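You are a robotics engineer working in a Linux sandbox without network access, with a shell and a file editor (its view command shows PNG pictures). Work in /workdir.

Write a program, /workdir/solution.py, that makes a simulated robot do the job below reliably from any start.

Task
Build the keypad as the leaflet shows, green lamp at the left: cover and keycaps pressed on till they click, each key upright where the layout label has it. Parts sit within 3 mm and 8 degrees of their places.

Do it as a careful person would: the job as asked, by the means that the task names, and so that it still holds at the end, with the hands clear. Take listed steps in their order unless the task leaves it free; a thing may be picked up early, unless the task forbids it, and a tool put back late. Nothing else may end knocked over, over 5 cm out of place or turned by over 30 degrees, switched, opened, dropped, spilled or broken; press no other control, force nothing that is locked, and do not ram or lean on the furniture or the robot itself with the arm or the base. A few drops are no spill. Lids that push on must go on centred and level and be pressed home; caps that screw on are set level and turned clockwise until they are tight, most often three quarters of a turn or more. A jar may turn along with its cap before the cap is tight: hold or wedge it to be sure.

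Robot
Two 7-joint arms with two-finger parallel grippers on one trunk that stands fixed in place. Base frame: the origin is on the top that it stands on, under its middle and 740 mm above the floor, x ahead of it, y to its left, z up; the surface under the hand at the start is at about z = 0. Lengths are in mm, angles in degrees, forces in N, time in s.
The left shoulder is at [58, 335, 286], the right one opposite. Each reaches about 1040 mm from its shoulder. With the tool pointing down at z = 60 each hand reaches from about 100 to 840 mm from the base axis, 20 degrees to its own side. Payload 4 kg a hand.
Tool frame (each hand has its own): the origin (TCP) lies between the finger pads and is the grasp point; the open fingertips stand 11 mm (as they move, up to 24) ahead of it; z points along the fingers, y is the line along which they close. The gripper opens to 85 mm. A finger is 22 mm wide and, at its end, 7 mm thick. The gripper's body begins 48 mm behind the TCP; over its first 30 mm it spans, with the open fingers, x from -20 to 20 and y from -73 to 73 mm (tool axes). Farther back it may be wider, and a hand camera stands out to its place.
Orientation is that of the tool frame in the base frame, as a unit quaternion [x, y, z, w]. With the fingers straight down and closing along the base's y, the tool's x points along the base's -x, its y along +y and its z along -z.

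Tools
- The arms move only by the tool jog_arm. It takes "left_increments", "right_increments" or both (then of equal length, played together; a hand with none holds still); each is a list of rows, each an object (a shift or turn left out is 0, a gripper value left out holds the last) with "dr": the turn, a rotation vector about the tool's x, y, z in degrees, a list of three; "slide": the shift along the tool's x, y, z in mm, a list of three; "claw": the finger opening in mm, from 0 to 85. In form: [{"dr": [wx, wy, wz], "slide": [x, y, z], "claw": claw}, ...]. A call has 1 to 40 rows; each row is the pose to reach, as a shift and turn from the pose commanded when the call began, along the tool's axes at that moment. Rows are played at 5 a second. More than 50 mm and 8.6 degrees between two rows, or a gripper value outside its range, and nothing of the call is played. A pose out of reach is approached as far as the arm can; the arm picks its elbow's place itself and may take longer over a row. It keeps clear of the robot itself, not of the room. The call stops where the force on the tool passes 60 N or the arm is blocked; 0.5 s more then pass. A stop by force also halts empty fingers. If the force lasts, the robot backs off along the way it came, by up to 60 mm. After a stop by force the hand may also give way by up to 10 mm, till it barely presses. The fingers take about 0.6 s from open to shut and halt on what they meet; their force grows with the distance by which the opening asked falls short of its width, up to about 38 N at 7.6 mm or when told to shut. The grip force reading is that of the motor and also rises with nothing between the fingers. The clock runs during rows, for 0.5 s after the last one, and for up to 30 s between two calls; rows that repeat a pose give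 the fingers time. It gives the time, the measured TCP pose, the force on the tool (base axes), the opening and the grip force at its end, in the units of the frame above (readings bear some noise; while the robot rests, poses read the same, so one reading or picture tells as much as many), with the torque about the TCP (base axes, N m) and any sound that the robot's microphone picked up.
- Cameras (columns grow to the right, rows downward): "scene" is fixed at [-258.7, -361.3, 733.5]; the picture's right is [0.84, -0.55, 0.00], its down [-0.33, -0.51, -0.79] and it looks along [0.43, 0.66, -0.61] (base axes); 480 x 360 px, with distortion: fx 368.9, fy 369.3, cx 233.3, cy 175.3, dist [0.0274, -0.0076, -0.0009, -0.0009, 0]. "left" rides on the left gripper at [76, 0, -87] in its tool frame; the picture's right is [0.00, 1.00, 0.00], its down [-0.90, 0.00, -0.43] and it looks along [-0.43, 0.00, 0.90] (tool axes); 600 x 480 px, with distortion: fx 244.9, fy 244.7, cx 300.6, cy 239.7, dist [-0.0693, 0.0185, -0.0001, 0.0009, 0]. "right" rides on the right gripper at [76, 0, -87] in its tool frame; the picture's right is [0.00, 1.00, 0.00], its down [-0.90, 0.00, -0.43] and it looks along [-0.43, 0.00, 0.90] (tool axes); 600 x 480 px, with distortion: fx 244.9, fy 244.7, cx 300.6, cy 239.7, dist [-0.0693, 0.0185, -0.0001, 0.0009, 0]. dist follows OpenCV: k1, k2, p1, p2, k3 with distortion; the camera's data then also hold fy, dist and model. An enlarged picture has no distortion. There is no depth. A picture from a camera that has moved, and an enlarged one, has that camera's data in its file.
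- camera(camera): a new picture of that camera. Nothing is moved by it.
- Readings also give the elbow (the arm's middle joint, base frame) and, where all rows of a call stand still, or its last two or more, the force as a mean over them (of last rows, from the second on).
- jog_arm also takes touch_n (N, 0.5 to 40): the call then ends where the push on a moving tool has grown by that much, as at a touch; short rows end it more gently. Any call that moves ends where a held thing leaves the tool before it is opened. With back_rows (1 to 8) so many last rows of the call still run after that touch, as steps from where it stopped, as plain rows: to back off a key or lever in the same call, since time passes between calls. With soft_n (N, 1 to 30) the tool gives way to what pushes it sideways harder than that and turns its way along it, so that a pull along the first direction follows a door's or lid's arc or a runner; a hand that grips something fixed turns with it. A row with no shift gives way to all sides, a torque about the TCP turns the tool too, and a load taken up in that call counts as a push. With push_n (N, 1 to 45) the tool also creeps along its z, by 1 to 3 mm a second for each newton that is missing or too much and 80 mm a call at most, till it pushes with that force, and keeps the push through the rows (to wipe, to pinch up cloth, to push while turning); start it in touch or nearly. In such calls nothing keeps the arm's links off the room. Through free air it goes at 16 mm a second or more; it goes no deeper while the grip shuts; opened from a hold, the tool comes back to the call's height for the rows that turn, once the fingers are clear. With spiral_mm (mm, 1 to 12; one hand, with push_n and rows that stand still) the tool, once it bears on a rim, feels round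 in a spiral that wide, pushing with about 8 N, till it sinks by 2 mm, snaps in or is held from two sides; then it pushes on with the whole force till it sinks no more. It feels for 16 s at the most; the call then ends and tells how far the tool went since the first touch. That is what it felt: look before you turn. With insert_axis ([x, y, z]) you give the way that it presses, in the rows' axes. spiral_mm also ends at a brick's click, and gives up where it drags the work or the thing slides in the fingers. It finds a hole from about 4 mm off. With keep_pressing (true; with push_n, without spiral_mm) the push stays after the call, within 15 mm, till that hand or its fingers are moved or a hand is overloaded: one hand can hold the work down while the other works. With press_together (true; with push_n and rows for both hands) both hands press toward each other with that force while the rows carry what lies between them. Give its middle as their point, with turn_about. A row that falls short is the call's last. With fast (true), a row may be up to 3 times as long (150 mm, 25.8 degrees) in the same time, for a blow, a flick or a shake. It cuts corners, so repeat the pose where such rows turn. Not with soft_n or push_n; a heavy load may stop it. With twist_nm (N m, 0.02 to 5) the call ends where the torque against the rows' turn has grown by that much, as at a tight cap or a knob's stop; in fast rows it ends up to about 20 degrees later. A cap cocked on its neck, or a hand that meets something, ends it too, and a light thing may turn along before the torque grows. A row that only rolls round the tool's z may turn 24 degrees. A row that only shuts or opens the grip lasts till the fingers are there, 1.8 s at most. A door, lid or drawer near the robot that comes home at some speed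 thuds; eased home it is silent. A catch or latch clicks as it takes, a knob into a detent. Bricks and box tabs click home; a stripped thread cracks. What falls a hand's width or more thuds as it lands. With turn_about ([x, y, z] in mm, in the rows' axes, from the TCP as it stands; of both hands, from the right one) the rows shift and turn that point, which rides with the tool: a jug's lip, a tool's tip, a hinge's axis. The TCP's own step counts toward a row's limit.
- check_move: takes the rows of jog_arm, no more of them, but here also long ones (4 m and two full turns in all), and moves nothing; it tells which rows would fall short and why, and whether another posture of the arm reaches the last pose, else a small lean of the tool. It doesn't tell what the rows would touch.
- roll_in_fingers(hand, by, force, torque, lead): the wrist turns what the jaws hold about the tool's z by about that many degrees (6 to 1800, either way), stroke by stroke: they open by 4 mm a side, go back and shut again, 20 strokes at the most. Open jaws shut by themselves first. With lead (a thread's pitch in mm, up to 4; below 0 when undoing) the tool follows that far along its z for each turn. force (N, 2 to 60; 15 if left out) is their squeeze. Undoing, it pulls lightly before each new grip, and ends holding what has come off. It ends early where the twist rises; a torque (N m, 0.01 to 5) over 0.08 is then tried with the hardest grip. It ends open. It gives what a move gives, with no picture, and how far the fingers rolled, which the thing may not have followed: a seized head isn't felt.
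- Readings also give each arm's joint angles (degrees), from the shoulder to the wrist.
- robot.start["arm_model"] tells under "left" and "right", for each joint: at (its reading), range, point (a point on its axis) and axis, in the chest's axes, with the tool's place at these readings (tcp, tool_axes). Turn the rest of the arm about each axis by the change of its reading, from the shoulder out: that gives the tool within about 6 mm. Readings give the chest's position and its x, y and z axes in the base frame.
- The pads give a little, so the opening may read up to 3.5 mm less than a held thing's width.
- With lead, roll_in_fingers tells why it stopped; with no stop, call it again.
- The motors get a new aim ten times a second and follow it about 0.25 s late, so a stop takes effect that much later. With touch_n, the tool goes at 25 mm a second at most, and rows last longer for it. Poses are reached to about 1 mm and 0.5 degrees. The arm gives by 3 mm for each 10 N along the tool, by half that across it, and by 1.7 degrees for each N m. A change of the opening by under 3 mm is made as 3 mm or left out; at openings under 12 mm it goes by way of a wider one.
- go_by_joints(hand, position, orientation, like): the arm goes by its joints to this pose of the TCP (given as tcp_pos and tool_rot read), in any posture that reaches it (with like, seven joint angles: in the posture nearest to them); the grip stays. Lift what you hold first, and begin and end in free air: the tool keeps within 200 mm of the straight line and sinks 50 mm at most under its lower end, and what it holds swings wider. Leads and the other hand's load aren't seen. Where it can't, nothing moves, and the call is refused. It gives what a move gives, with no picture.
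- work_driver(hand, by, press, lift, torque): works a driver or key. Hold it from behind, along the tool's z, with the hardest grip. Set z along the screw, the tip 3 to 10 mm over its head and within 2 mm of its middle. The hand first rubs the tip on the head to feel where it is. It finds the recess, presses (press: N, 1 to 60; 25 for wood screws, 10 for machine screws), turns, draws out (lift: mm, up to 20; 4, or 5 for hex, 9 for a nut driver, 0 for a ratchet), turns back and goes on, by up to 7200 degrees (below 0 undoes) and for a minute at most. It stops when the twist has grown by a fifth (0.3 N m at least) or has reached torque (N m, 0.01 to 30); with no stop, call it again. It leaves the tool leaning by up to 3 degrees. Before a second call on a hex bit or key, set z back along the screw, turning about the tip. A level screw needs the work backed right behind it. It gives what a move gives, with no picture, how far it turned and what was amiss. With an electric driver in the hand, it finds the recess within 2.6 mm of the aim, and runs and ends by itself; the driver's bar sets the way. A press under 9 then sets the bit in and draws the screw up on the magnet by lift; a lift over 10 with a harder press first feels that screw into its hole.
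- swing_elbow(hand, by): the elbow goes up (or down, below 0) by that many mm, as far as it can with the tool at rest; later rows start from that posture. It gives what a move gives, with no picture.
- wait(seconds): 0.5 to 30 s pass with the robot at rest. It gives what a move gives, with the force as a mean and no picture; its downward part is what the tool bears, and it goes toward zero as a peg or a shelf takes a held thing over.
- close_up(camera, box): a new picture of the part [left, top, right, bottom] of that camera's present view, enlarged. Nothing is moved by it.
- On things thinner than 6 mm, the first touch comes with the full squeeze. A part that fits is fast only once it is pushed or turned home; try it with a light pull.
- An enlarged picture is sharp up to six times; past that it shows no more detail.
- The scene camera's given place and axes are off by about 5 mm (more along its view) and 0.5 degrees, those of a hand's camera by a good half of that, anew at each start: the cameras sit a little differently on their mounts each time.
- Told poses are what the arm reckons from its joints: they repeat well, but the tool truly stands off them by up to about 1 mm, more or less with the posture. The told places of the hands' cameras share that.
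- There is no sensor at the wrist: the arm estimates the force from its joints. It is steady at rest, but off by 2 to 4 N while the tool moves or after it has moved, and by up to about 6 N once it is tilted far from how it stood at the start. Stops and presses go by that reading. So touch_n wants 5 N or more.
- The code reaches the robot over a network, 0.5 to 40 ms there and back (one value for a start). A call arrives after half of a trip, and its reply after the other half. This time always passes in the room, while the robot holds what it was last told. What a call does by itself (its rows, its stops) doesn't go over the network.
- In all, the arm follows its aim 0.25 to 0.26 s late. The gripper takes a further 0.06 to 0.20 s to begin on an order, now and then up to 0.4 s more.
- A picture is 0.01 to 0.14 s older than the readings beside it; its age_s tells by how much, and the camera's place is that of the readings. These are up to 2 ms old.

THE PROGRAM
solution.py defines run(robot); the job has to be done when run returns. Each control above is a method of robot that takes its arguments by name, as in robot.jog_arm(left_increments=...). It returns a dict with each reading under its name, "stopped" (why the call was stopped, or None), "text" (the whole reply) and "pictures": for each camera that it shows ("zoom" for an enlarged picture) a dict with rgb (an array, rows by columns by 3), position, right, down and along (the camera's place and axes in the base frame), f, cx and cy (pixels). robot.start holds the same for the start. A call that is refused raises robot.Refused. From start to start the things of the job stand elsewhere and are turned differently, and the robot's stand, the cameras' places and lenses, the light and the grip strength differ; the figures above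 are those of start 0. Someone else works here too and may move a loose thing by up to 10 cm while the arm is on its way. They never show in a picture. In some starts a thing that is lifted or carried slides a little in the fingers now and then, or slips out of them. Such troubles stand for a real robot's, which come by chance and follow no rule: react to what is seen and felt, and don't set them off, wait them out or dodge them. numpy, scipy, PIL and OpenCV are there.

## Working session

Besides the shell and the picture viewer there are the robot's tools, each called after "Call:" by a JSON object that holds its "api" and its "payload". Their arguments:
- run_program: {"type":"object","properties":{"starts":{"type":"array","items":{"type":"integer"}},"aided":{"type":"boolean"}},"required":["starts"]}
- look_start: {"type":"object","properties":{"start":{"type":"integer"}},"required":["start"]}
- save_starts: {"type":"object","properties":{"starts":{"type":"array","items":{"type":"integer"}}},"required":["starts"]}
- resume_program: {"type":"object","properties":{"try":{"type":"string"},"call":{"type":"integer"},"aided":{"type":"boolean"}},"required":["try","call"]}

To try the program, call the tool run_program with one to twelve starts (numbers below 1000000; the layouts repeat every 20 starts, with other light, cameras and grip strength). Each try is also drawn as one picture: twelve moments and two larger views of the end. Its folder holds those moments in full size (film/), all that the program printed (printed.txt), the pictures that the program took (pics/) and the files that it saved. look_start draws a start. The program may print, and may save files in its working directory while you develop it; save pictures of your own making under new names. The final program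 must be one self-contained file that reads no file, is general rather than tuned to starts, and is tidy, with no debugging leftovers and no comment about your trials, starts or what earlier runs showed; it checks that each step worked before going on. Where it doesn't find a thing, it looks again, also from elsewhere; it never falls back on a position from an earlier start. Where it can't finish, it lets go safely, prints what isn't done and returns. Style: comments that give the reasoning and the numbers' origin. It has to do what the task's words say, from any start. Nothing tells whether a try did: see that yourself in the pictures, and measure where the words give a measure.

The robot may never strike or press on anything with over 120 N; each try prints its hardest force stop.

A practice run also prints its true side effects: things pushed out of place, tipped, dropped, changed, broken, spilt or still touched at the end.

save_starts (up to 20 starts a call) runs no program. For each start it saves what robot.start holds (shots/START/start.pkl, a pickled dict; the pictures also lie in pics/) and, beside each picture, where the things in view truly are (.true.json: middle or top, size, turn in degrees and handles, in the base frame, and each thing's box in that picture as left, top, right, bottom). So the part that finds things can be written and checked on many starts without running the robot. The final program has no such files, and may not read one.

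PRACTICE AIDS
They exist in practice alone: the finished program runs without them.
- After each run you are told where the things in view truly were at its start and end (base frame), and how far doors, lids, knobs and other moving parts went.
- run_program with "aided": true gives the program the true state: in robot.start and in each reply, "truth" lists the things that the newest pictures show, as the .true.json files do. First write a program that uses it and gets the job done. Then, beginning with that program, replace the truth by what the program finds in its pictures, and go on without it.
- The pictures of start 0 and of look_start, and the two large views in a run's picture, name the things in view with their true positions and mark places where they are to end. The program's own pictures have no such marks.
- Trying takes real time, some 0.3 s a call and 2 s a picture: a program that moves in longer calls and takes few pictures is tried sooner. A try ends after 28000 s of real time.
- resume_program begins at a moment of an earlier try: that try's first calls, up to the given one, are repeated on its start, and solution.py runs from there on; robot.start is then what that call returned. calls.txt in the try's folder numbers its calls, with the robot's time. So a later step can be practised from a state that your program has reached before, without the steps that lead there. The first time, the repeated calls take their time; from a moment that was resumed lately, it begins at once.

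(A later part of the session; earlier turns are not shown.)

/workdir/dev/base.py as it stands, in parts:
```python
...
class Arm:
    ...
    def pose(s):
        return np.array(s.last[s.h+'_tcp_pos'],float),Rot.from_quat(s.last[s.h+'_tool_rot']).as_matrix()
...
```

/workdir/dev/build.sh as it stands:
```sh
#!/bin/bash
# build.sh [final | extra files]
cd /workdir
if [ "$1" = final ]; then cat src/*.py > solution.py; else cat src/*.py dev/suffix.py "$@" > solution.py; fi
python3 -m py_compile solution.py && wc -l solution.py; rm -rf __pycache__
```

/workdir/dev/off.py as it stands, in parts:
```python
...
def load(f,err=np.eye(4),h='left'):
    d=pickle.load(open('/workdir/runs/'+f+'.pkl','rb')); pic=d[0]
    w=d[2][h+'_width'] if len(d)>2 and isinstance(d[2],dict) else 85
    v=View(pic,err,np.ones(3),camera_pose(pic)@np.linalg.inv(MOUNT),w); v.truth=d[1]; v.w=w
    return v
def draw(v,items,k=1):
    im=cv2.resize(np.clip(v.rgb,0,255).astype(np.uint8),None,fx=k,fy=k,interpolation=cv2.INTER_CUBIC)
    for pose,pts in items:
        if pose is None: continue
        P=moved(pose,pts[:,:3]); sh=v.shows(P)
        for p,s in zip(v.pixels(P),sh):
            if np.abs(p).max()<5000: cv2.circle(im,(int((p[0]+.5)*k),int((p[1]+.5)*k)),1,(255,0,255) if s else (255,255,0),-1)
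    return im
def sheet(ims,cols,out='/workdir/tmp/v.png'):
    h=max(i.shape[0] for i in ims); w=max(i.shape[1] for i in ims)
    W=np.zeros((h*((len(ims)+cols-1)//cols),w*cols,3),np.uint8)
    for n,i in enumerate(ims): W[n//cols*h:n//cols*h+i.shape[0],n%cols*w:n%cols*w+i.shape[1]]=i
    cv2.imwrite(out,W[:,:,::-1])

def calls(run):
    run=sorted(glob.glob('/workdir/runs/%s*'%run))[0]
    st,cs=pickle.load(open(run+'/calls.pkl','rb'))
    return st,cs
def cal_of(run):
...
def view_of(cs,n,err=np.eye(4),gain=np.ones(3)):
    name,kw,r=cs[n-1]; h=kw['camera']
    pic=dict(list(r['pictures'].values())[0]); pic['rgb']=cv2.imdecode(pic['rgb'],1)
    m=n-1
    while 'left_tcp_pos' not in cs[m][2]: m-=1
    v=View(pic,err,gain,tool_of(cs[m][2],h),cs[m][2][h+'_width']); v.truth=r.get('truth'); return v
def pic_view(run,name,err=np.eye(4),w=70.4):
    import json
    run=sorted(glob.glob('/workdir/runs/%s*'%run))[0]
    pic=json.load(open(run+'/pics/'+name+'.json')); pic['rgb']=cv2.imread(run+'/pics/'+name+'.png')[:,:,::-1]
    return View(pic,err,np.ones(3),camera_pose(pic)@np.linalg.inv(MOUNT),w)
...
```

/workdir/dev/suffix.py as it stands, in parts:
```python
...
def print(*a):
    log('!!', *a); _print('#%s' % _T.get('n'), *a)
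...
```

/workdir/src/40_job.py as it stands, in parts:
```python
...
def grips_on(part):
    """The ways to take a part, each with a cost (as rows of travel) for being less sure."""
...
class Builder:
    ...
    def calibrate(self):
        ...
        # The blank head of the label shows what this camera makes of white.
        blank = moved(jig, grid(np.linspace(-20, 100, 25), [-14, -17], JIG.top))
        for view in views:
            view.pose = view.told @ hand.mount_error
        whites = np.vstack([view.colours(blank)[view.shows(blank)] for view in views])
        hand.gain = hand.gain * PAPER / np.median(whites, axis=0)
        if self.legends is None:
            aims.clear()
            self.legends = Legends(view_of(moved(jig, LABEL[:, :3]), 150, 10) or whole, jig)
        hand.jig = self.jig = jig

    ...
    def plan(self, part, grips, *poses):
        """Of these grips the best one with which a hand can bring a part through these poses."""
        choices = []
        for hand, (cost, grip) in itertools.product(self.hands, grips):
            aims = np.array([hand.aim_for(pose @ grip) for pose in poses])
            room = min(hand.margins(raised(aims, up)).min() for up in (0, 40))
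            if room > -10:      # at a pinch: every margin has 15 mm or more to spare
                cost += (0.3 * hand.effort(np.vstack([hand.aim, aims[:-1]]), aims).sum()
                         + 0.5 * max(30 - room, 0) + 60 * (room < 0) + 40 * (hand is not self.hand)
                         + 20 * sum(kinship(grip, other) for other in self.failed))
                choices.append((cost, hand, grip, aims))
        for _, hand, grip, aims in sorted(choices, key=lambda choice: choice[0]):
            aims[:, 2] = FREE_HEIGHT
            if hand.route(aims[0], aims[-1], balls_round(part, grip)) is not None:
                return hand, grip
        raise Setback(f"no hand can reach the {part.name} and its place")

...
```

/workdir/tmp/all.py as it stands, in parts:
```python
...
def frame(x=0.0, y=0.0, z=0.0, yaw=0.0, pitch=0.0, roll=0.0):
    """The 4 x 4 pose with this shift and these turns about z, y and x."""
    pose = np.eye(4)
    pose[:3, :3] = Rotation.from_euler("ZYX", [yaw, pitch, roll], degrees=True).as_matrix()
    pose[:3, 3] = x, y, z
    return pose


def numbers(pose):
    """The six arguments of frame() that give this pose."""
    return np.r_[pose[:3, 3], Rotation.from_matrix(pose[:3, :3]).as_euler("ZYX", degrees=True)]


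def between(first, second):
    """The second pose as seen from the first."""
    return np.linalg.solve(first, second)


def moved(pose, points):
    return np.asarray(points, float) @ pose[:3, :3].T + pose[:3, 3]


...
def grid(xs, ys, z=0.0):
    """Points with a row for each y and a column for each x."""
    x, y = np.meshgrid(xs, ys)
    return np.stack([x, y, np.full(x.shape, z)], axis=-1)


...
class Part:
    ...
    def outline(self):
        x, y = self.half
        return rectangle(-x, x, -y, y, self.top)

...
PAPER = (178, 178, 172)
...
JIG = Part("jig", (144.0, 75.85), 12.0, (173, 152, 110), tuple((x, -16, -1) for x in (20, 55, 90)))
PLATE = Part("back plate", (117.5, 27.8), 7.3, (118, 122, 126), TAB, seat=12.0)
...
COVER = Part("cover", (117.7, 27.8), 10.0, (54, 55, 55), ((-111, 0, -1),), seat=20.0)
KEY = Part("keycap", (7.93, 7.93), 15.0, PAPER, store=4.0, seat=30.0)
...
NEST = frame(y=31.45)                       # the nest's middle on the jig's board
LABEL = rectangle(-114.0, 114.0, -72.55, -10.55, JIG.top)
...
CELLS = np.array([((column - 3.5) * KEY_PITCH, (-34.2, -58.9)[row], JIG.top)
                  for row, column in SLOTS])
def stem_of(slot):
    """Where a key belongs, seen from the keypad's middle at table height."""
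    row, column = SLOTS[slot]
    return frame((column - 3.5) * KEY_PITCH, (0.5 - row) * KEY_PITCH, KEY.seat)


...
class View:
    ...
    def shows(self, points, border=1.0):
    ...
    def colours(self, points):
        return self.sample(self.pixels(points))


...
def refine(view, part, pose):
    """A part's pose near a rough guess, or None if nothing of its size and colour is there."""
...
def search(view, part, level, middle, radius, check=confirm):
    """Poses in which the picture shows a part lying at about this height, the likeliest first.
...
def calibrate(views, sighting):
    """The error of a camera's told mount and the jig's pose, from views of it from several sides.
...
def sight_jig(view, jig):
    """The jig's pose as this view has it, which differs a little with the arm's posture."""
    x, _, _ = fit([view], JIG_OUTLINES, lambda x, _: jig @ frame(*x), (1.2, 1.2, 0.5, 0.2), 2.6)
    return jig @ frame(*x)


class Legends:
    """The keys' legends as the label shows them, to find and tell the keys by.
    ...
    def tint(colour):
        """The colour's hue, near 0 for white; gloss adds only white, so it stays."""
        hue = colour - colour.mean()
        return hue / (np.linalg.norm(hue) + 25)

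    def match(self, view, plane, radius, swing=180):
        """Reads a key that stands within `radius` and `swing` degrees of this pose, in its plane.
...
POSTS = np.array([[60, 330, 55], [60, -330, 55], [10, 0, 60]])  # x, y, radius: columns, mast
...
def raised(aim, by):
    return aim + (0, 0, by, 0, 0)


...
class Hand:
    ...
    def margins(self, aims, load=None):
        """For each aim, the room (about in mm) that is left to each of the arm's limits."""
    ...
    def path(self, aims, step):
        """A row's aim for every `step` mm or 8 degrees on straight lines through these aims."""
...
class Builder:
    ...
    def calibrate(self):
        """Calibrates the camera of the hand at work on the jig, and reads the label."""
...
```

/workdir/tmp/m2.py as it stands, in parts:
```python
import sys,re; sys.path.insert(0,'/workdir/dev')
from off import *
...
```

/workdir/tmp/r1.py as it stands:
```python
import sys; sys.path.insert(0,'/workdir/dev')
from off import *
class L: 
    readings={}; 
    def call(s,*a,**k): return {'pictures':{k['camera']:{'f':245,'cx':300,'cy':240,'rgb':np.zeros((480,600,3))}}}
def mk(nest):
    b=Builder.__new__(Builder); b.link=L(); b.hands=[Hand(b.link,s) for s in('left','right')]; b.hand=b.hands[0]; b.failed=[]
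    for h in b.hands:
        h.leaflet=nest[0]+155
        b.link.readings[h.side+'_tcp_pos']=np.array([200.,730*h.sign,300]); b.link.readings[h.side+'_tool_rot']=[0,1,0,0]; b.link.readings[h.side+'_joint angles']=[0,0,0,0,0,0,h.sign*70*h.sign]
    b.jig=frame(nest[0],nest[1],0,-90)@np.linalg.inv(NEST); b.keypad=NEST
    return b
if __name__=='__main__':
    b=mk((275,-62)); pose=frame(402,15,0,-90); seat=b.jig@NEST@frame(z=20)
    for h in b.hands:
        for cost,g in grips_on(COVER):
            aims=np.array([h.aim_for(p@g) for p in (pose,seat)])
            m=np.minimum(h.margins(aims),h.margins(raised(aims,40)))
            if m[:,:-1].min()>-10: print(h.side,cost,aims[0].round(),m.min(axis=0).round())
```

View /workdir/tmp/v.png

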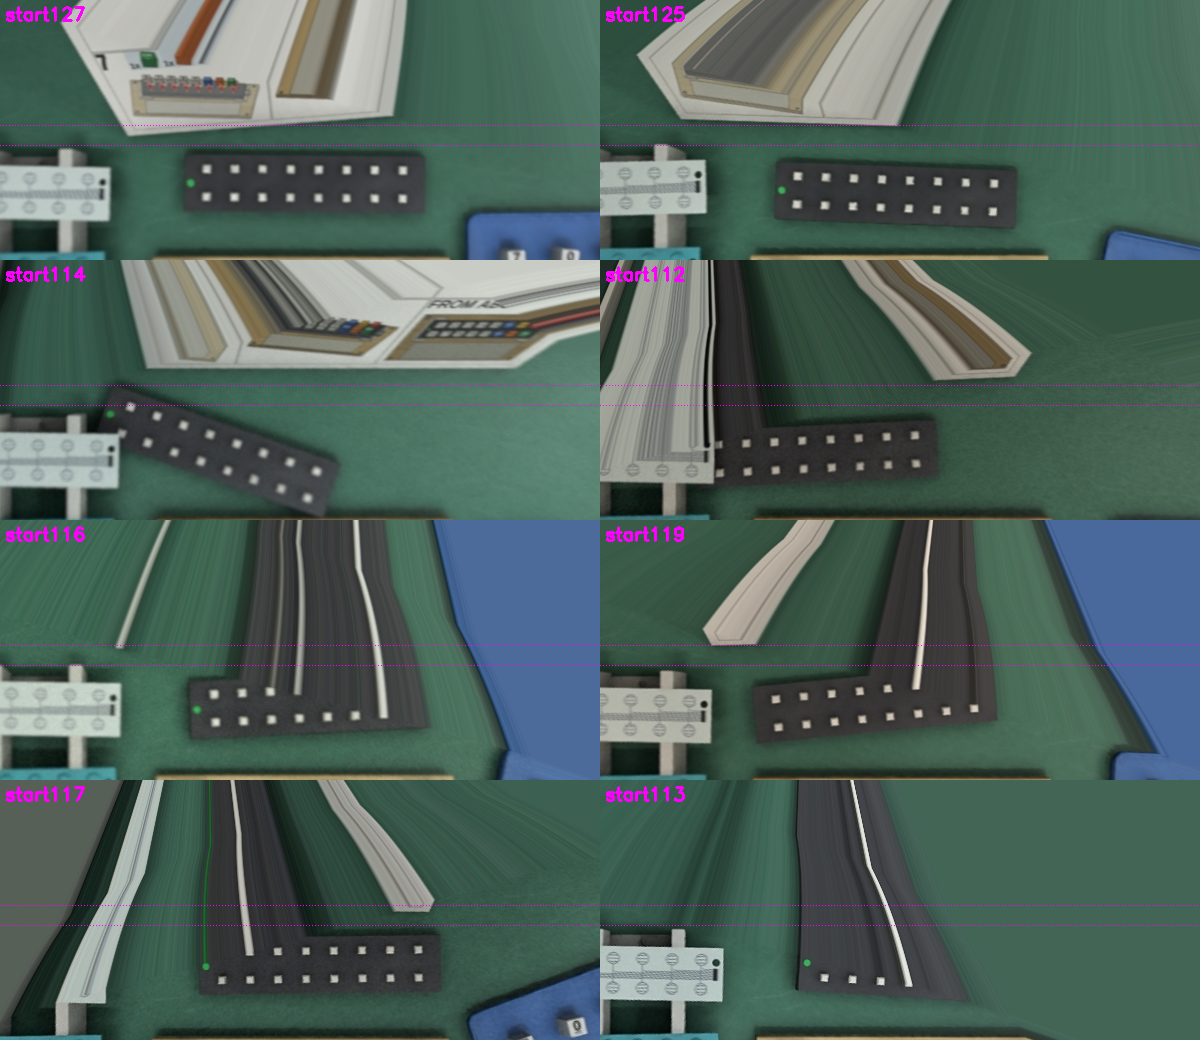

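```bash
cd /workdir && cat > tmp/m3.py <<'E'
import sys,re; sys.path.insert(0,'/workdir/dev')
from off import *
for f in sorted(glob.glob('/workdir/runs/0[4-7]*/log.txt')):
    r=f.split('/')[-2]; prev=None; L=open(f).read().split('\n')
    for i,l in enumerate(L):
        if l.startswith('== '): step=l[3:]
        if l.startswith('  keys'):
            k=eval(l[7:l.index('gain')])
            m=re.match(r'key (\d) of the (\w+)',step); s=int(m[1])-1+8*(m[2]=='near')
            if prev and s in k and s in prev and np.hypot(*np.subtract(k[s],prev[s])[:2])>12 and k[s][2]<10:
                o=[np.abs(np.subtract(k[s],v)[:2]) for j,v in k.items() if j>s]
                print(r[:13],s,prev[s][:2],'d',np.subtract(k[s],prev[s])[:2],round(np.hypot(*np.subtract(k[s],prev[s])[:2])),'yaw',k[s][3]-prev[s][3],'nn',round(min([np.hypot(*x) for x in o] or [0])))
            prev=k
E
python3 tmp/m3.py; python3 - <<'E'
import glob,json,cv2,numpy as np,sys
sys.path.insert(0,'/workdir/dev')
from off import sheet
fs=sorted(glob.glob('/workdir/runs/079_start154/pics/*.png'))
print(len(fs),[f.split('/')[-1][:-4] for f in fs][25:75])
E
```

```text
045_start22 5 [248, -93] d [-23  20] 30 yaw 4 nn 31
046_start36 6 [277, -534] d [-43 -36] 56 yaw 3 nn 47
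046_start49 11 [257, 332] d [-51   1] 51 yaw -186 nn 70
053_start24 13 [213, -15] d [ 54 -36] 65 yaw -1 nn 49
053_start26 12 [299, 88] d [-28  10] 30 yaw 3 nn 43
053_start33 10 [281, -250] d [ 34 -71] 79 yaw 7 nn 86
068_start40 7 [222, -6] d [ 49 -75] 90 yaw 2 nn 66
075_start51 11 [207, 72] d [210 389] 442 yaw -67 nn 376
075_start52 1 [168, -109] d [58 16] 60 yaw 4 nn 35
075_start53 5 [337, -209] d [-22  20] 30 yaw 9 nn 30
075_start58 4 [290, -15] d [-49   6] 49 yaw 10 nn 61
075_start76 6 [277, -534] d [ 50 -62] 80 yaw -3 nn 52
075_start89 1 [200, 179] d [ 50 -15] 52 yaw 0 nn 51
078_start114 1 [105, -120] d [56 -1] 56 yaw -4 nn 42
078_start125 6 [275, -341] d [ 36 -61] 71 yaw 2 nn 55
078_start134 15 [210, 26] d [-24 -79] 83 yaw 7 nn 0
118 ['118_zoom', '120_zoom', '128_zoom', '130_zoom', '134_zoom', '141_zoom', '143_zoom', '153_zoom', '161_zoom', '167_zoom', '171_zoom', '175_zoom', '178_zoom', '183_zoom', '185_zoom', '190_zoom', '203_zoom', '207_zoom', '214_zoom', '219_zoom', '222_zoom', '234_zoom', '241_zoom', '244_left', '246_zoom', '248_zoom', '250_zoom', '254_zoom', '259_zoom', '268_zoom', '274_zoom', '279_zoom', '284_zoom', '291_zoom', '299_zoom', '307_zoom', '309_zoom', '312_zoom', '317_zoom', '326_zoom', '333_zoom', '339_zoom', '347_zoom', '354_zoom', '360_zoom', '368_zoom', '375_zoom', '381_zoom', '389_zoom', '395_zoom']
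```

```bash
cd /workdir && python3 - <<'E'
import glob,json,cv2,numpy as np,sys
sys.path.insert(0,'/workdir/dev')
from off import sheet
fs=sorted(glob.glob('/workdir/runs/079_start154/pics/*.png'))
ims=[]
for f in fs[49:69]:
    im=cv2.resize(cv2.imread(f)[:,:,::-1],(375,300),interpolation=cv2.INTER_AREA); j=json.load(open(f[:-4]+'.json'))
    cv2.putText(im,f.split('/')[-1][:3]+' '+str(np.round(j['position']).astype(int).tolist()),(5,18),0,0.55,(255,0,255),2); ims.append(im)
sheet(ims,5)
E
```

```text
(no output)
```

View /workdir/tmp/v.png

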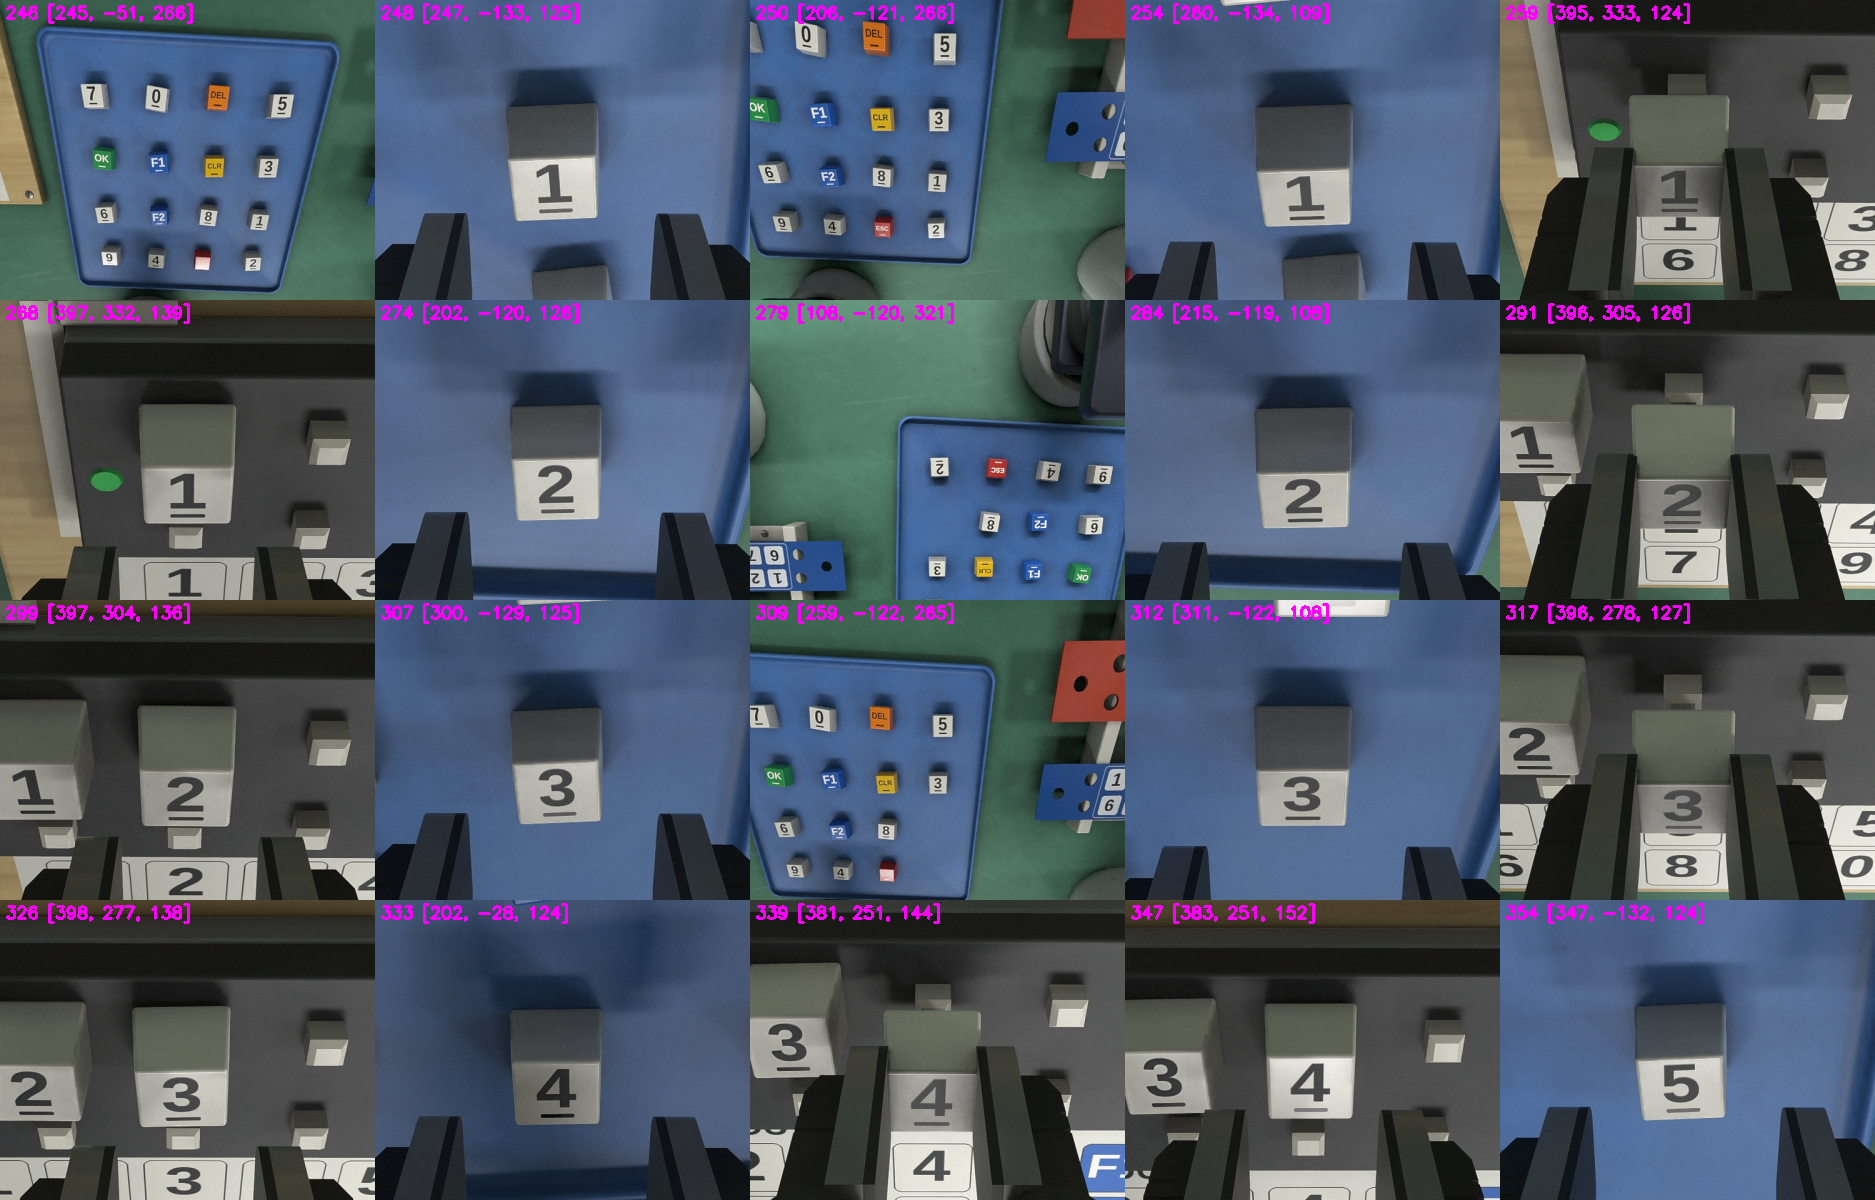

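```bash
cd /workdir && python3 - <<'E'
import glob,json,cv2,numpy as np,sys
sys.path.insert(0,'/workdir/dev')
from off import sheet
fs=sorted(glob.glob('/workdir/runs/079_start154/pics/*.png'))
for f in fs[:49]:
    j=json.load(open(f[:-4]+'.json')); print(f.split('/')[-1][:-4],np.round(j['position']).astype(int).tolist(),end='; ')
print(list(j))
E
```

```text
000_left [398, 451, 342]; 000_right [298, 38, 389]; 000_scene [-406, -413, 431]; 001_left [398, 451, 342]; 002_right [298, 38, 389]; 011_left [445, 374, 360]; 014_zoom [340, 236, 214]; 019_zoom [244, 348, 207]; 024_zoom [268, 258, 135]; 029_zoom [158, 125, 187]; 033_zoom [243, 126, 206]; 037_zoom [383, 237, 188]; 039_zoom [293, 237, 130]; 043_zoom [120, 578, 208]; 048_zoom [228, 693, 78]; 061_zoom [117, 578, 208]; 066_zoom [229, 704, 77]; 079_zoom [125, 582, 207]; 084_zoom [271, 677, 78]; 090_zoom [275, 397, 85]; 092_zoom [274, 401, 75]; 094_zoom [274, 401, 64]; 106_zoom [346, 236, 168]; 108_zoom [381, 528, 202]; 112_zoom [377, 382, 129]; 118_zoom [274, 91, 114]; 120_zoom [272, 91, 104]; 128_zoom [348, 239, 173]; 130_zoom [300, 532, 201]; 134_zoom [302, 396, 143]; 141_zoom [274, 101, 130]; 143_zoom [273, 102, 118]; 153_zoom [348, 238, 174]; 161_zoom [247, 238, 236]; 167_zoom [292, 238, 230]; 171_zoom [244, 312, 342]; 175_zoom [265, 258, 135]; 178_zoom [256, 286, 152]; 183_zoom [219, 217, 135]; 185_zoom [233, 84, 200]; 190_zoom [291, 238, 229]; 203_zoom [273, 242, 194]; 207_zoom [382, 320, 260]; 214_zoom [336, 182, 104]; 219_zoom [274, 90, 120]; 222_zoom [273, 91, 111]; 234_zoom [237, 237, 190]; 241_zoom [334, 237, 184]; 244_left [238, -60, 400]; ['position', 'right', 'down', 'along', 'f', 'cx', 'cy', 'fy', 'dist', 'model', 'age_s']
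```

```bash
cd /workdir && cat > tmp/g9.py <<'E'
import sys; sys.path.insert(0,'/workdir/dev')
from off import *
R='079_start154'
def cal(names):
    views=[pic_view(R,n+'_zoom',w=85) for n in names]
    j0=frame(275,238,0,-90)@np.linalg.inv(NEST)
    s=next(search(views[0],JIG,0,j0[:3,3],30),refine(views[0],JIG,j0))
    err,jig=calibrate(views,s)
    blank=moved(jig,grid(np.linspace(-20,100,25),[-14,-17],JIG.top))
    for v in views: v.pose=v.told@err
    for v in views: w=v.colours(blank)[v.shows(blank)]; print('  white',len(w),np.median(w,axis=0) if len(w) else '')
    whites=np.vstack([v.colours(blank)[v.shows(blank)] for v in views])
    return err,jig,PAPER/np.median(whites,axis=0)
eL,jL,gL=cal(['014','019','024','029','033','037']); print(numbers(eL),gL)
eR,jR,gR=cal(['167','171','175','178','183','185','190']); print(numbers(eR),gR)
def V(n,e,g,w=32):
    v=pic_view(R,n+'_zoom',e,w); v.rgb=v.rgb*np.float32(g); return v
leg=Legends(V('039',eL,gL,85),jL); print(np.array(leg.colours).round())
for n,slot,xy in (('248',0,(152,-121,-93)),('254',0,(152,-121,-93)),('274',1,(105,-120,-88)),('284',1,(105,-120,-88)),('307',2,(203,-122,-90)),('312',2,(203,-122,-90)),('333',3,(108,-17,-96))):
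    for e,g,h in ((eL,gL,'L'),(eR,gR,'R')):
        v=V(n,e,g); gs=frame(xy[0],xy[1],4,xy[2]); a,d,p=leg.match(v,gs,8,18)
        face=np.median(v.colours(moved(p[slot],grid(np.linspace(-6,6,13),np.linspace(-6,6,13),15))).reshape(-1,3),axis=0)
        print(n,h,'agree %.2f doubt %.2f'%(a[slot],d[slot]),'best other %.2f'%np.delete(a-d,slot).max(),numbers(p[slot])[[0,1,3]],face,leg.tint(face),leg.tint(leg.colours[slot]))
E
python3 tmp/g9.py
```

```text
  white 50 [211.29 211.29 202.45]
  white 9 [186.87 187.31 178.5 ]
  white 0 
  white 43 [200.27 199.78 191.3 ]
  white 40 [209.26 210.41 201.46]
  white 50 [220.66 220.61 212.  ]
[-2.14 -0.85  0.57 -0.21  0.52  0.07] [0.85 0.85 0.85]Traceback (most recent call last):
  File "/workdir/tmp/g9.py", line 15, in <module>
    eR,jR,gR=cal(['167','171','175','178','183','185','190']); print(numbers(eR),gR)
             ~~~^^^^^^^^^^^^^^^^^^^^^^^^^^^^^^^^^^^^^^^^^^^^^
  File "/workdir/tmp/g9.py", line 8, in cal
    err,jig=calibrate(views,s)
            ~~~~~~~~~^^^^^^^^^
  File "/workdir/tmp/all.py", line 490, in calibrate
    x, y, _, yaw, _, _ = numbers(sighting)
                         ~~~~~~~^^^^^^^^^^
  File "/workdir/tmp/all.py", line 48, in numbers
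    return np.r_[pose[:3, 3], Rotation.from_matrix(pose[:3, :3]).as_euler("ZYX", degrees=True)]
                 ~~~~^^^^^^^
TypeError: 'NoneType' object is not subscriptable
```

```bash
cd /workdir && sed -i "s/cal(\['167','171'/cal(['171'/" tmp/g9.py && python3 tmp/g9.py 2>&1 | tail -42; awk '$1>=130 && $1<=235' runs/079_start154/calls.txt | grep -c .
```

```text
  white 0 
  white 43 [200.27 199.78 191.3 ]
  white 40 [209.26 210.41 201.46]
  white 50 [220.66 220.61 212.  ]
[-2.14 -0.85  0.57 -0.21  0.52  0.07] [0.85 0.85 0.85]
  white 50 [140.37 141.84 137.27]
  white 0 
  white 0 
  white 27 [145.48 147.53 142.41]
  white 32 [131.26 133.4  128.89]
  white 50 [141.29 143.43 138.94]
[ 2.73 -0.19  2.02  0.08 -0.15  0.56] [1.26 1.24 1.24]
[[132. 131. 124.]
 [143. 142. 136.]
 [160. 158. 152.]
 [172. 170. 163.]
 [177. 175. 168.]
 [ 61.  88. 145.]
 [176. 144.  51.]
 [149.  58.  54.]
 [128. 127. 121.]
 [137. 136. 130.]
 [153. 151. 145.]
 [173. 172. 165.]
 [182. 180. 174.]
 [ 66.  93. 150.]
 [175. 104.  54.]
 [ 58. 118.  72.]]
248 L agree 0.82 doubt 0.25 best other 0.64 [ 151.94 -120.73  -95.87] [179.9  177.79 171.93] [ 0.11  0.04 -0.15] [ 0.1   0.06 -0.15]
248 R agree 0.84 doubt 0.04 best other 0.59 [ 152.38 -123.85  -97.34] [266.93 261.72 250.31] [ 0.2   0.06 -0.25] [ 0.1   0.06 -0.15]
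254 L agree 0.82 doubt 0.00 best other 0.64 [ 152.11 -120.26  -96.76] [161.35 159.78 152.84] [ 0.11  0.06 -0.16] [ 0.1   0.06 -0.15]
254 R agree 0.83 doubt 0.04 best other 0.61 [ 152.85 -123.72  -94.92] [239.64 234.56 222.54] [ 0.2   0.06 -0.26] [ 0.1   0.06 -0.15]
274 L agree 0.85 doubt 0.00 best other 0.70 [ 104.6  -119.78  -90.13] [170.97 169.28 163.37] [ 0.1   0.05 -0.15] [ 0.1   0.06 -0.15]
274 R agree 0.87 doubt 0.04 best other 0.71 [ 105.53 -122.94  -90.17] [253.82 248.61 237.4 ] [ 0.2   0.05 -0.25] [ 0.1   0.06 -0.15]
284 L agree 0.82 doubt 0.00 best other 0.70 [ 104.9  -119.8   -89.14] [156.59 154.44 148.32] [ 0.11  0.04 -0.15] [ 0.1   0.06 -0.15]
284 R agree 0.86 doubt 0.04 best other 0.70 [ 105.91 -122.94  -90.11] [232.14 226.75 214.98] [ 0.2   0.06 -0.26] [ 0.1   0.06 -0.15]
307 L agree 0.87 doubt 0.26 best other 0.68 [ 203.35 -121.85  -89.5 ] [155.61 153.98 149.06] [ 0.09  0.04 -0.13] [ 0.11  0.05 -0.16]
307 R agree 0.86 doubt 0.03 best other 0.73 [ 204.07 -125.08  -89.25] [230.55 226.74 216.57] [ 0.17  0.06 -0.23] [ 0.11  0.05 -0.16]
312 L agree 0.84 doubt 0.00 best other 0.74 [ 203.31 -121.74  -92.22] [151.06 149.21 143.48] [ 0.1   0.04 -0.15] [ 0.11  0.05 -0.16]
312 R agree 0.88 doubt 0.03 best other 0.76 [ 204.18 -124.86  -93.51] [223.7  219.34 207.74] [ 0.18  0.07 -0.25] [ 0.11  0.05 -0.16]
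333 L agree 0.82 doubt 0.26 best other 0.55 [107.54 -16.07 -95.41] [95.31 94.83 88.35] [ 0.08  0.07 -0.15] [ 0.11  0.06 -0.17]
333 R agree 0.86 doubt 0.02 best other 0.55 [108.06 -19.33 -96.01] [141.68 138.92 128.77] [ 0.15  0.07 -0.22] [ 0.11  0.06 -0.17]
106
```

```bash
cd /workdir && cat >> tmp/g9.py <<'E'
def img(vec):
    a=np.zeros(leg.disc.shape); a[leg.disc]=vec; a=a[::-1]; a=(a-a.min())/(np.ptp(a)+1e-9)*255
    return cv2.resize(np.dstack([a]*3).astype(np.uint8),None,fx=6,fy=6,interpolation=cv2.INTER_NEAREST)
ims=[]
for n,slot,xy in (('248',0,(152,-121,-93)),('254',0,(152,-121,-93)),('274',1,(105,-120,-88)),('307',2,(203,-122,-90)),('333',3,(108,-17,-96))):
    v=V(n,eL,gL); a,d,p=leg.match(v,frame(xy[0],xy[1],4,xy[2]),8,18)
    s=v.colours(moved(p[slot],grid(leg.TICKS,leg.TICKS,15))).mean(-1)[leg.disc]
    ims+=[img(-s),img(leg.patterns[slot][0])]
sheet(ims,6)
cv2.imwrite('/workdir/tmp/v2.png',draw(V('039',eL,gL,85),[(jL,LABEL),(jL,CELLS),(jL,JIG.outline)],2)[:,:,::-1])
E
python3 tmp/g9.py >/dev/null
```

```text
(no output)
```

View /workdir/tmp/v.png

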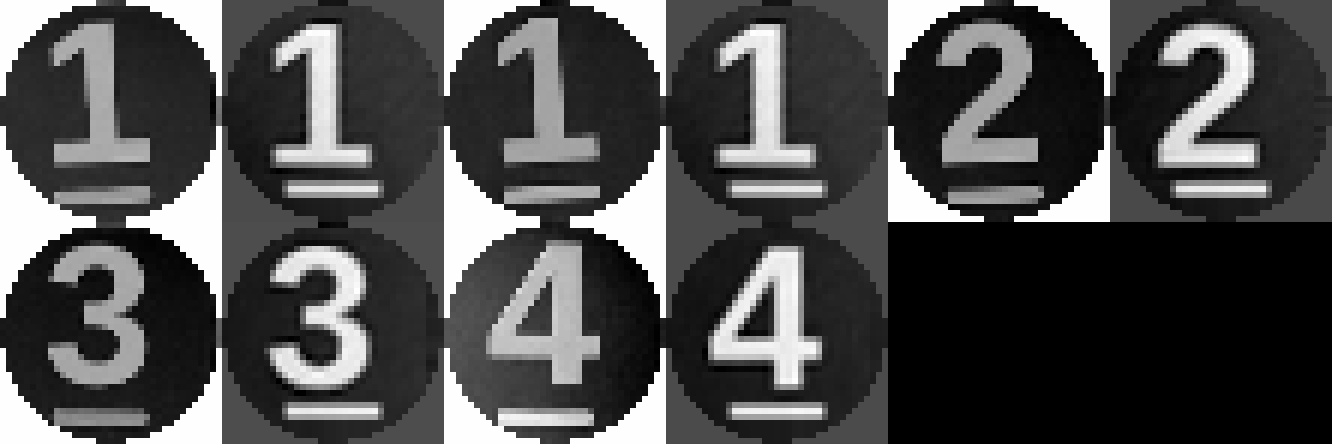

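View /workdir/tmp/v2.png

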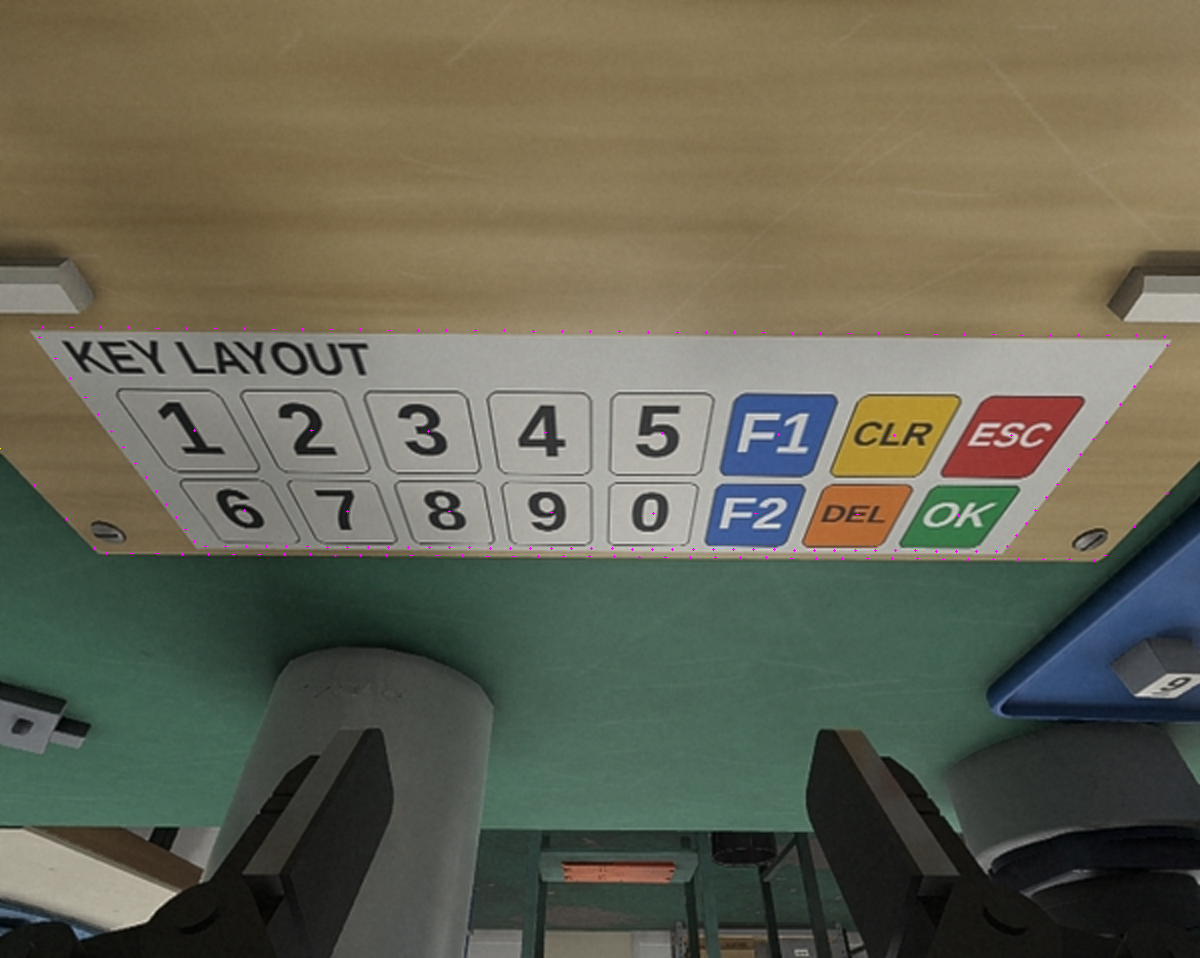

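```bash
cd /workdir && cat > tmp/g10.py <<'E'
import sys,re; sys.path.insert(0,'/workdir/dev')
from off import *
from multiprocessing import Pool
def one(d):
    r=d.split('/')[-1]; st,cs=calls(r); cals=cal_of(r); L=open(d+'/log.txt').read().split('\n')
    i=next(i for i,l in enumerate(L) if l.startswith('== laying the back'))
    n=int(re.findall(r'#(\d+) close_up','\n'.join(L[:i]))[-1]); e0,j0=cals[0]; h0=cs[n-1][1]['camera']
    errs={h0:e0}
    if len(cals)>1: errs['left' if h0=='right' else 'right']=cals[1][0]
    v=view_of(cs,n,e0); j1=sight_jig(v,j0)
    legs=[Legends(v,j0),Legends(v,j1)]; out=[[],[]]; last=None; first=False
    for l in L:
        m=re.match(r' +#(\d+) close_up',l)
        if m: last=int(m[1])
        if l.startswith('== key'): first=True
        if l.startswith('  read') and first:
            first=False; s=int(l.split()[1])
            if float(l.split()[2])<0.58 or s%2: continue
            p=frame(*[float(x) for x in re.search(r'\[([^\]]*)\]',l)[1].split()])
            kv=view_of(cs,last,errs[cs[last-1][1]['camera']])
            for k in (0,1):
                a,dd,ps=legs[k].match(kv,p,2,7); out[k].append((a[s],dd[s]>0.24,*between(p,ps[s])[:2,3]))
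    o=np.array(out)
    return r[:13],numbers(between(j0,j1))[:4],o[:,:,0].mean(1),o[:,:,0].min(1),o[:,:,1].sum(1)
with Pool(2) as P:
    R=P.map(one,sorted(glob.glob('/workdir/runs/078*')+glob.glob('/workdir/runs/076*')+glob.glob('/workdir/runs/075*')))
for x in R: print(*x)
print(np.mean([x[2] for x in R],0),np.mean([x[3] for x in R],0),np.sum([x[4] for x in R],0))
E
OMP_NUM_THREADS=1 python3 tmp/g10.py; sed -i 's/^leg=Legends(V(.039.,eL,gL,85),jL).*/v=V("039",eL,gL,85); leg=Legends(v,sight_jig(v,jL)); print(numbers(between(jL,sight_jig(v,jL))))/' tmp/g9.py; python3 tmp/g9.py | grep -v ' R \|white' | cut -c1-80
```

```text
075_start51 [-0.3   0.01  0.07  0.02] [0.95 0.93] [0.94 0.91] [0. 0.]
075_start52 [ 0.34 -0.09 -0.13  0.01] [0.94 0.92] [0.9  0.87] [0. 0.]
075_start53 [ 0.01  0.06  0.07 -0.02] [0.95 0.95] [0.93 0.93] [0. 0.]
075_start55 [ 0.39  0.05 -0.24 -0.01] [0.96 0.95] [0.96 0.95] [0. 0.]
075_start58 [ 0.09 -0.24  0.06 -0.02] [0.92 0.91] [0.86 0.84] [0. 0.]
075_start59 [-0.15 -0.06  0.09 -0.03] [0.94 0.93] [0.91 0.88] [0. 0.]
075_start60 [ 0.76 -0.01 -0.19 -0.01] [0.94 0.93] [0.9  0.91] [0. 0.]
075_start63 [ 0.41 -0.21 -0.06  0.02] [0.94 0.93] [0.9  0.87] [0. 0.]
075_start66 [ 0.1  -0.25  0.1  -0.01] [0.93 0.93] [0.87 0.86] [0. 0.]
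075_start76 [-0.01  0.22  0.06  0.01] [0.94 0.94] [0.87 0.86] [0. 0.]
075_start87 [-0.25  0.1   0.03  0.  ] [0.93 0.92] [0.88 0.86] [0. 0.]
075_start89 [-0.2   0.04 -0.03  0.04] [0.93 0.92] [0.83 0.83] [1. 1.]
076_start20 [-0.16 -0.09  0.09 -0.  ] [0.93 0.92] [0.89 0.88] [0. 0.]
076_start51 [-0.24 -0.03  0.1   0.03] [0.94 0.93] [0.93 0.92] [0. 0.]
076_start55 [ 0.07  0.07 -0.12 -0.02] [0.95 0.94] [0.91 0.89] [0. 0.]
076_start67 [-0.03 -0.16 -0.14 -0.  ] [0.95 0.94] [0.92 0.91] [0. 0.]
078_start112 [ 0.2  -0.43  0.19 -0.02] [0.94 0.91] [0.91 0.83] [0. 0.]
078_start113 [ 0.19  0.02 -0.04 -0.03] [0.95 0.93] [0.91 0.89] [0. 0.]
078_start114 [ 0.02 -0.18  0.02  0.02] [0.93 0.94] [0.89 0.89] [0. 0.]
078_start115 [ 0.12  0.04 -0.2  -0.03] [0.94 0.94] [0.88 0.88] [0. 0.]
078_start116 [-0.12  0.16  0.06 -0.01] [0.93 0.92] [0.88 0.88] [0. 0.]
078_start117 [-0.15  0.18  0.05  0.01] [0.94 0.93] [0.9  0.89] [0. 0.]
078_start118 [ 0.08 -0.07  0.08  0.01] [0.93 0.93] [0.89 0.89] [0. 0.]
078_start119 [-0.05 -0.05  0.27  0.02] [0.93 0.92] [0.89 0.88] [0. 0.]
078_start125 [ 0.42 -0.12  0.13  0.02] [0.95 0.94] [0.9  0.87] [0. 0.]
078_start127 [-0.27 -0.1   0.09 -0.  ] [0.94 0.91] [0.9  0.86] [0. 0.]
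078_start134 [ 0.11 -0.1  -0.02  0.03] [0.95 0.94] [0.92 0.9 ] [0. 0.]
078_start136 [ 0.05  0.13  0.17 -0.04] [0.93 0.92] [0.89 0.89] [0. 0.]
[0.94 0.93] [0.9  0.88] [1. 1.]
[-2.14 -0.85  0.57 -0.21  0.52  0.07] [0.85 0.85 0.85]
[ 2.73 -0.19  2.02  0.08 -0.15  0.56] [1.26 1.24 1.24]
[-0.34 -0.52  0.32  0.02  0.    0.  ]
248 L agree 0.93 doubt 0.00 best other 0.64 [ 151.59 -120.35  -94.89] [179.42 17
254 L agree 0.91 doubt 0.00 best other 0.62 [ 151.93 -120.05  -92.94] [161.76 15
274 L agree 0.94 doubt 0.00 best other 0.75 [ 104.28 -119.53  -87.92] [170.24 16
284 L agree 0.94 doubt 0.00 best other 0.74 [ 104.6  -119.53  -87.44] [156.47 15
307 L agree 0.96 doubt 0.01 best other 0.83 [ 202.95 -121.56  -89.87] [154.6  15
312 L agree 0.93 doubt 0.00 best other 0.82 [ 202.95 -121.47  -89.22] [151.15 14
333 L agree 0.93 doubt 0.01 best other 0.56 [107.21 -15.78 -96.47] [94.95 93.95 
```

```bash
cd /workdir && python3 - <<'E'
p='src/40_job.py'; s=open(p).read()
old='''            self.legends = Legends(view_of(moved(jig, LABEL[:, :3]), 150, 10) or whole, jig)
'''
new='''            view = view_of(moved(jig, LABEL[:, :3]), 150, 10) or whole
            self.legends = Legends(view, sight_jig(view, jig))
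'''
assert old in s; s=s.replace(old,new)
old='''            room = min(hand.margins(raised(aims, up)).min() for up in (0, 40))
'''
new='''            margins = np.minimum(hand.margins(aims), hand.margins(raised(aims, 40)))
            # Where a part lies there is no leaflet, so a finger may feel its way behind it.
            margins[0, -1] += max(poses[0][0, 3] + part.half[1] + 10 - hand.leaflet, 0)
            room = margins.min()
'''
assert old in s; s=s.replace(old,new)
open(p,'w').write(s)
E
cat > tmp/r2.py <<'E'
import sys,json; sys.path.insert(0,'/workdir/tmp')
from r1 import *
from multiprocessing import Pool
NESTS={0:(275,338),1:(325,238),2:(325,188),3:(325,288),4:(325,288),5:(325,-12),6:(325,388),7:(275,-62),8:(275,538),9:(275,538),10:(325,338),11:(325,338),12:(325,288),13:(325,88),14:(275,238),15:(325,288),16:(325,-212),17:(325,388),18:(325,388),19:(325,238)}
def one(s):
    rng=np.random.default_rng(s); b=mk(NESTS[s]); nx,ny=NESTS[s]; out=[]; cnt=0
    T=[]
    for f in glob.glob('/workdir/shots/%d/pics/*.true.json'%s):
        j=json.load(open(f)); T+=j if isinstance(j,list) else j.get('things',j)
    def shift():
        a=rng.uniform(0,6.283); return rng.uniform(30,100)*np.array([np.cos(a),np.sin(a)])
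    for name,part,n in (('cover',COVER,25),('plate',PLATE,25),('keycap',KEY,50)):
        ts=[t for t in T if name in t['name']]; k=0
        for _ in range(2000):
            if k>=n or not ts: break
            t=ts[rng.integers(len(ts))]; pose=frame(*(np.array(t['centre'][:2])+shift()),part.store,t['yaw'])
            if part is PLATE: pose=pose@frame(-6)
            P=moved(pose,part.outline[:,:3])[:,:2]
            if ((P[:,0]>nx+182)&(abs(P[:,1]-ny)<220)).any(): continue
            if (abs(moved(np.linalg.inv(b.jig),np.c_[P,0*P[:,0]])[:,:2])<np.add(JIG.half,10)).all(1).any(): continue
            if any((np.hypot(P[:,0]-x,P[:,1]-y)<r+5).any() for x,y,r in POSTS): continue
            k+=1; cnt+=1
            for h in b.hands: h.leaflet=nx+155+rng.uniform(-10,10)
            goal=b.jig@NEST@(stem_of(rng.integers(16)) if part is KEY else frame(z=part.seat))
            try: b.plan(part,grips_on(part),pose,goal)
            except Setback: out.append((name,numbers(pose)[[0,1,3]].round().astype(int).tolist(),'goal',goal[:2,3].round().astype(int).tolist()))
    return s,cnt,out
if __name__=='__main__':
    with Pool(2) as P:
        for s,c,o in P.imap(one,range(20)): print(s,c,len(o),o[:4],flush=True)
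E
time OMP_NUM_THREADS=1 timeout 560 python3 tmp/r2.py
```

```text
0 100 0 []
1 100 0 []
2 75 1 [('keycap', [89, -259, -91], 'goal', [312, 282])]
3 100 0 []
4 100 0 []
5 100 1 [('plate', [99, 74, -86], 'goal', [325, -12])]
6 100 1 [('keycap', [65, 51, -91], 'goal', [338, 402])]
7 100 4 [('plate', [22, 207, -164], 'goal', [275, -62]), ('plate', [32, 222, -164], 'goal', [275, -62]), ('plate', [3, 214, -164], 'goal', [275, -62]), ('plate', [19, 209, -164], 'goal', [275, -62])]
8 100 0 []
9 100 1 [('keycap', [117, 281, -96], 'goal', [262, 444])]
10 100 0 []
11 75 0 []
12 100 0 []
13 75 0 []
14 100 0 []
15 100 0 []
16 75 0 []
17 100 0 []
18 100 0 []
19 100 0 []
real	0m50.437s
user	1m34.908s
sys	0m4.686s
```

```bash
cd /workdir && dev/build.sh
```

```text
1746 solution.py
```

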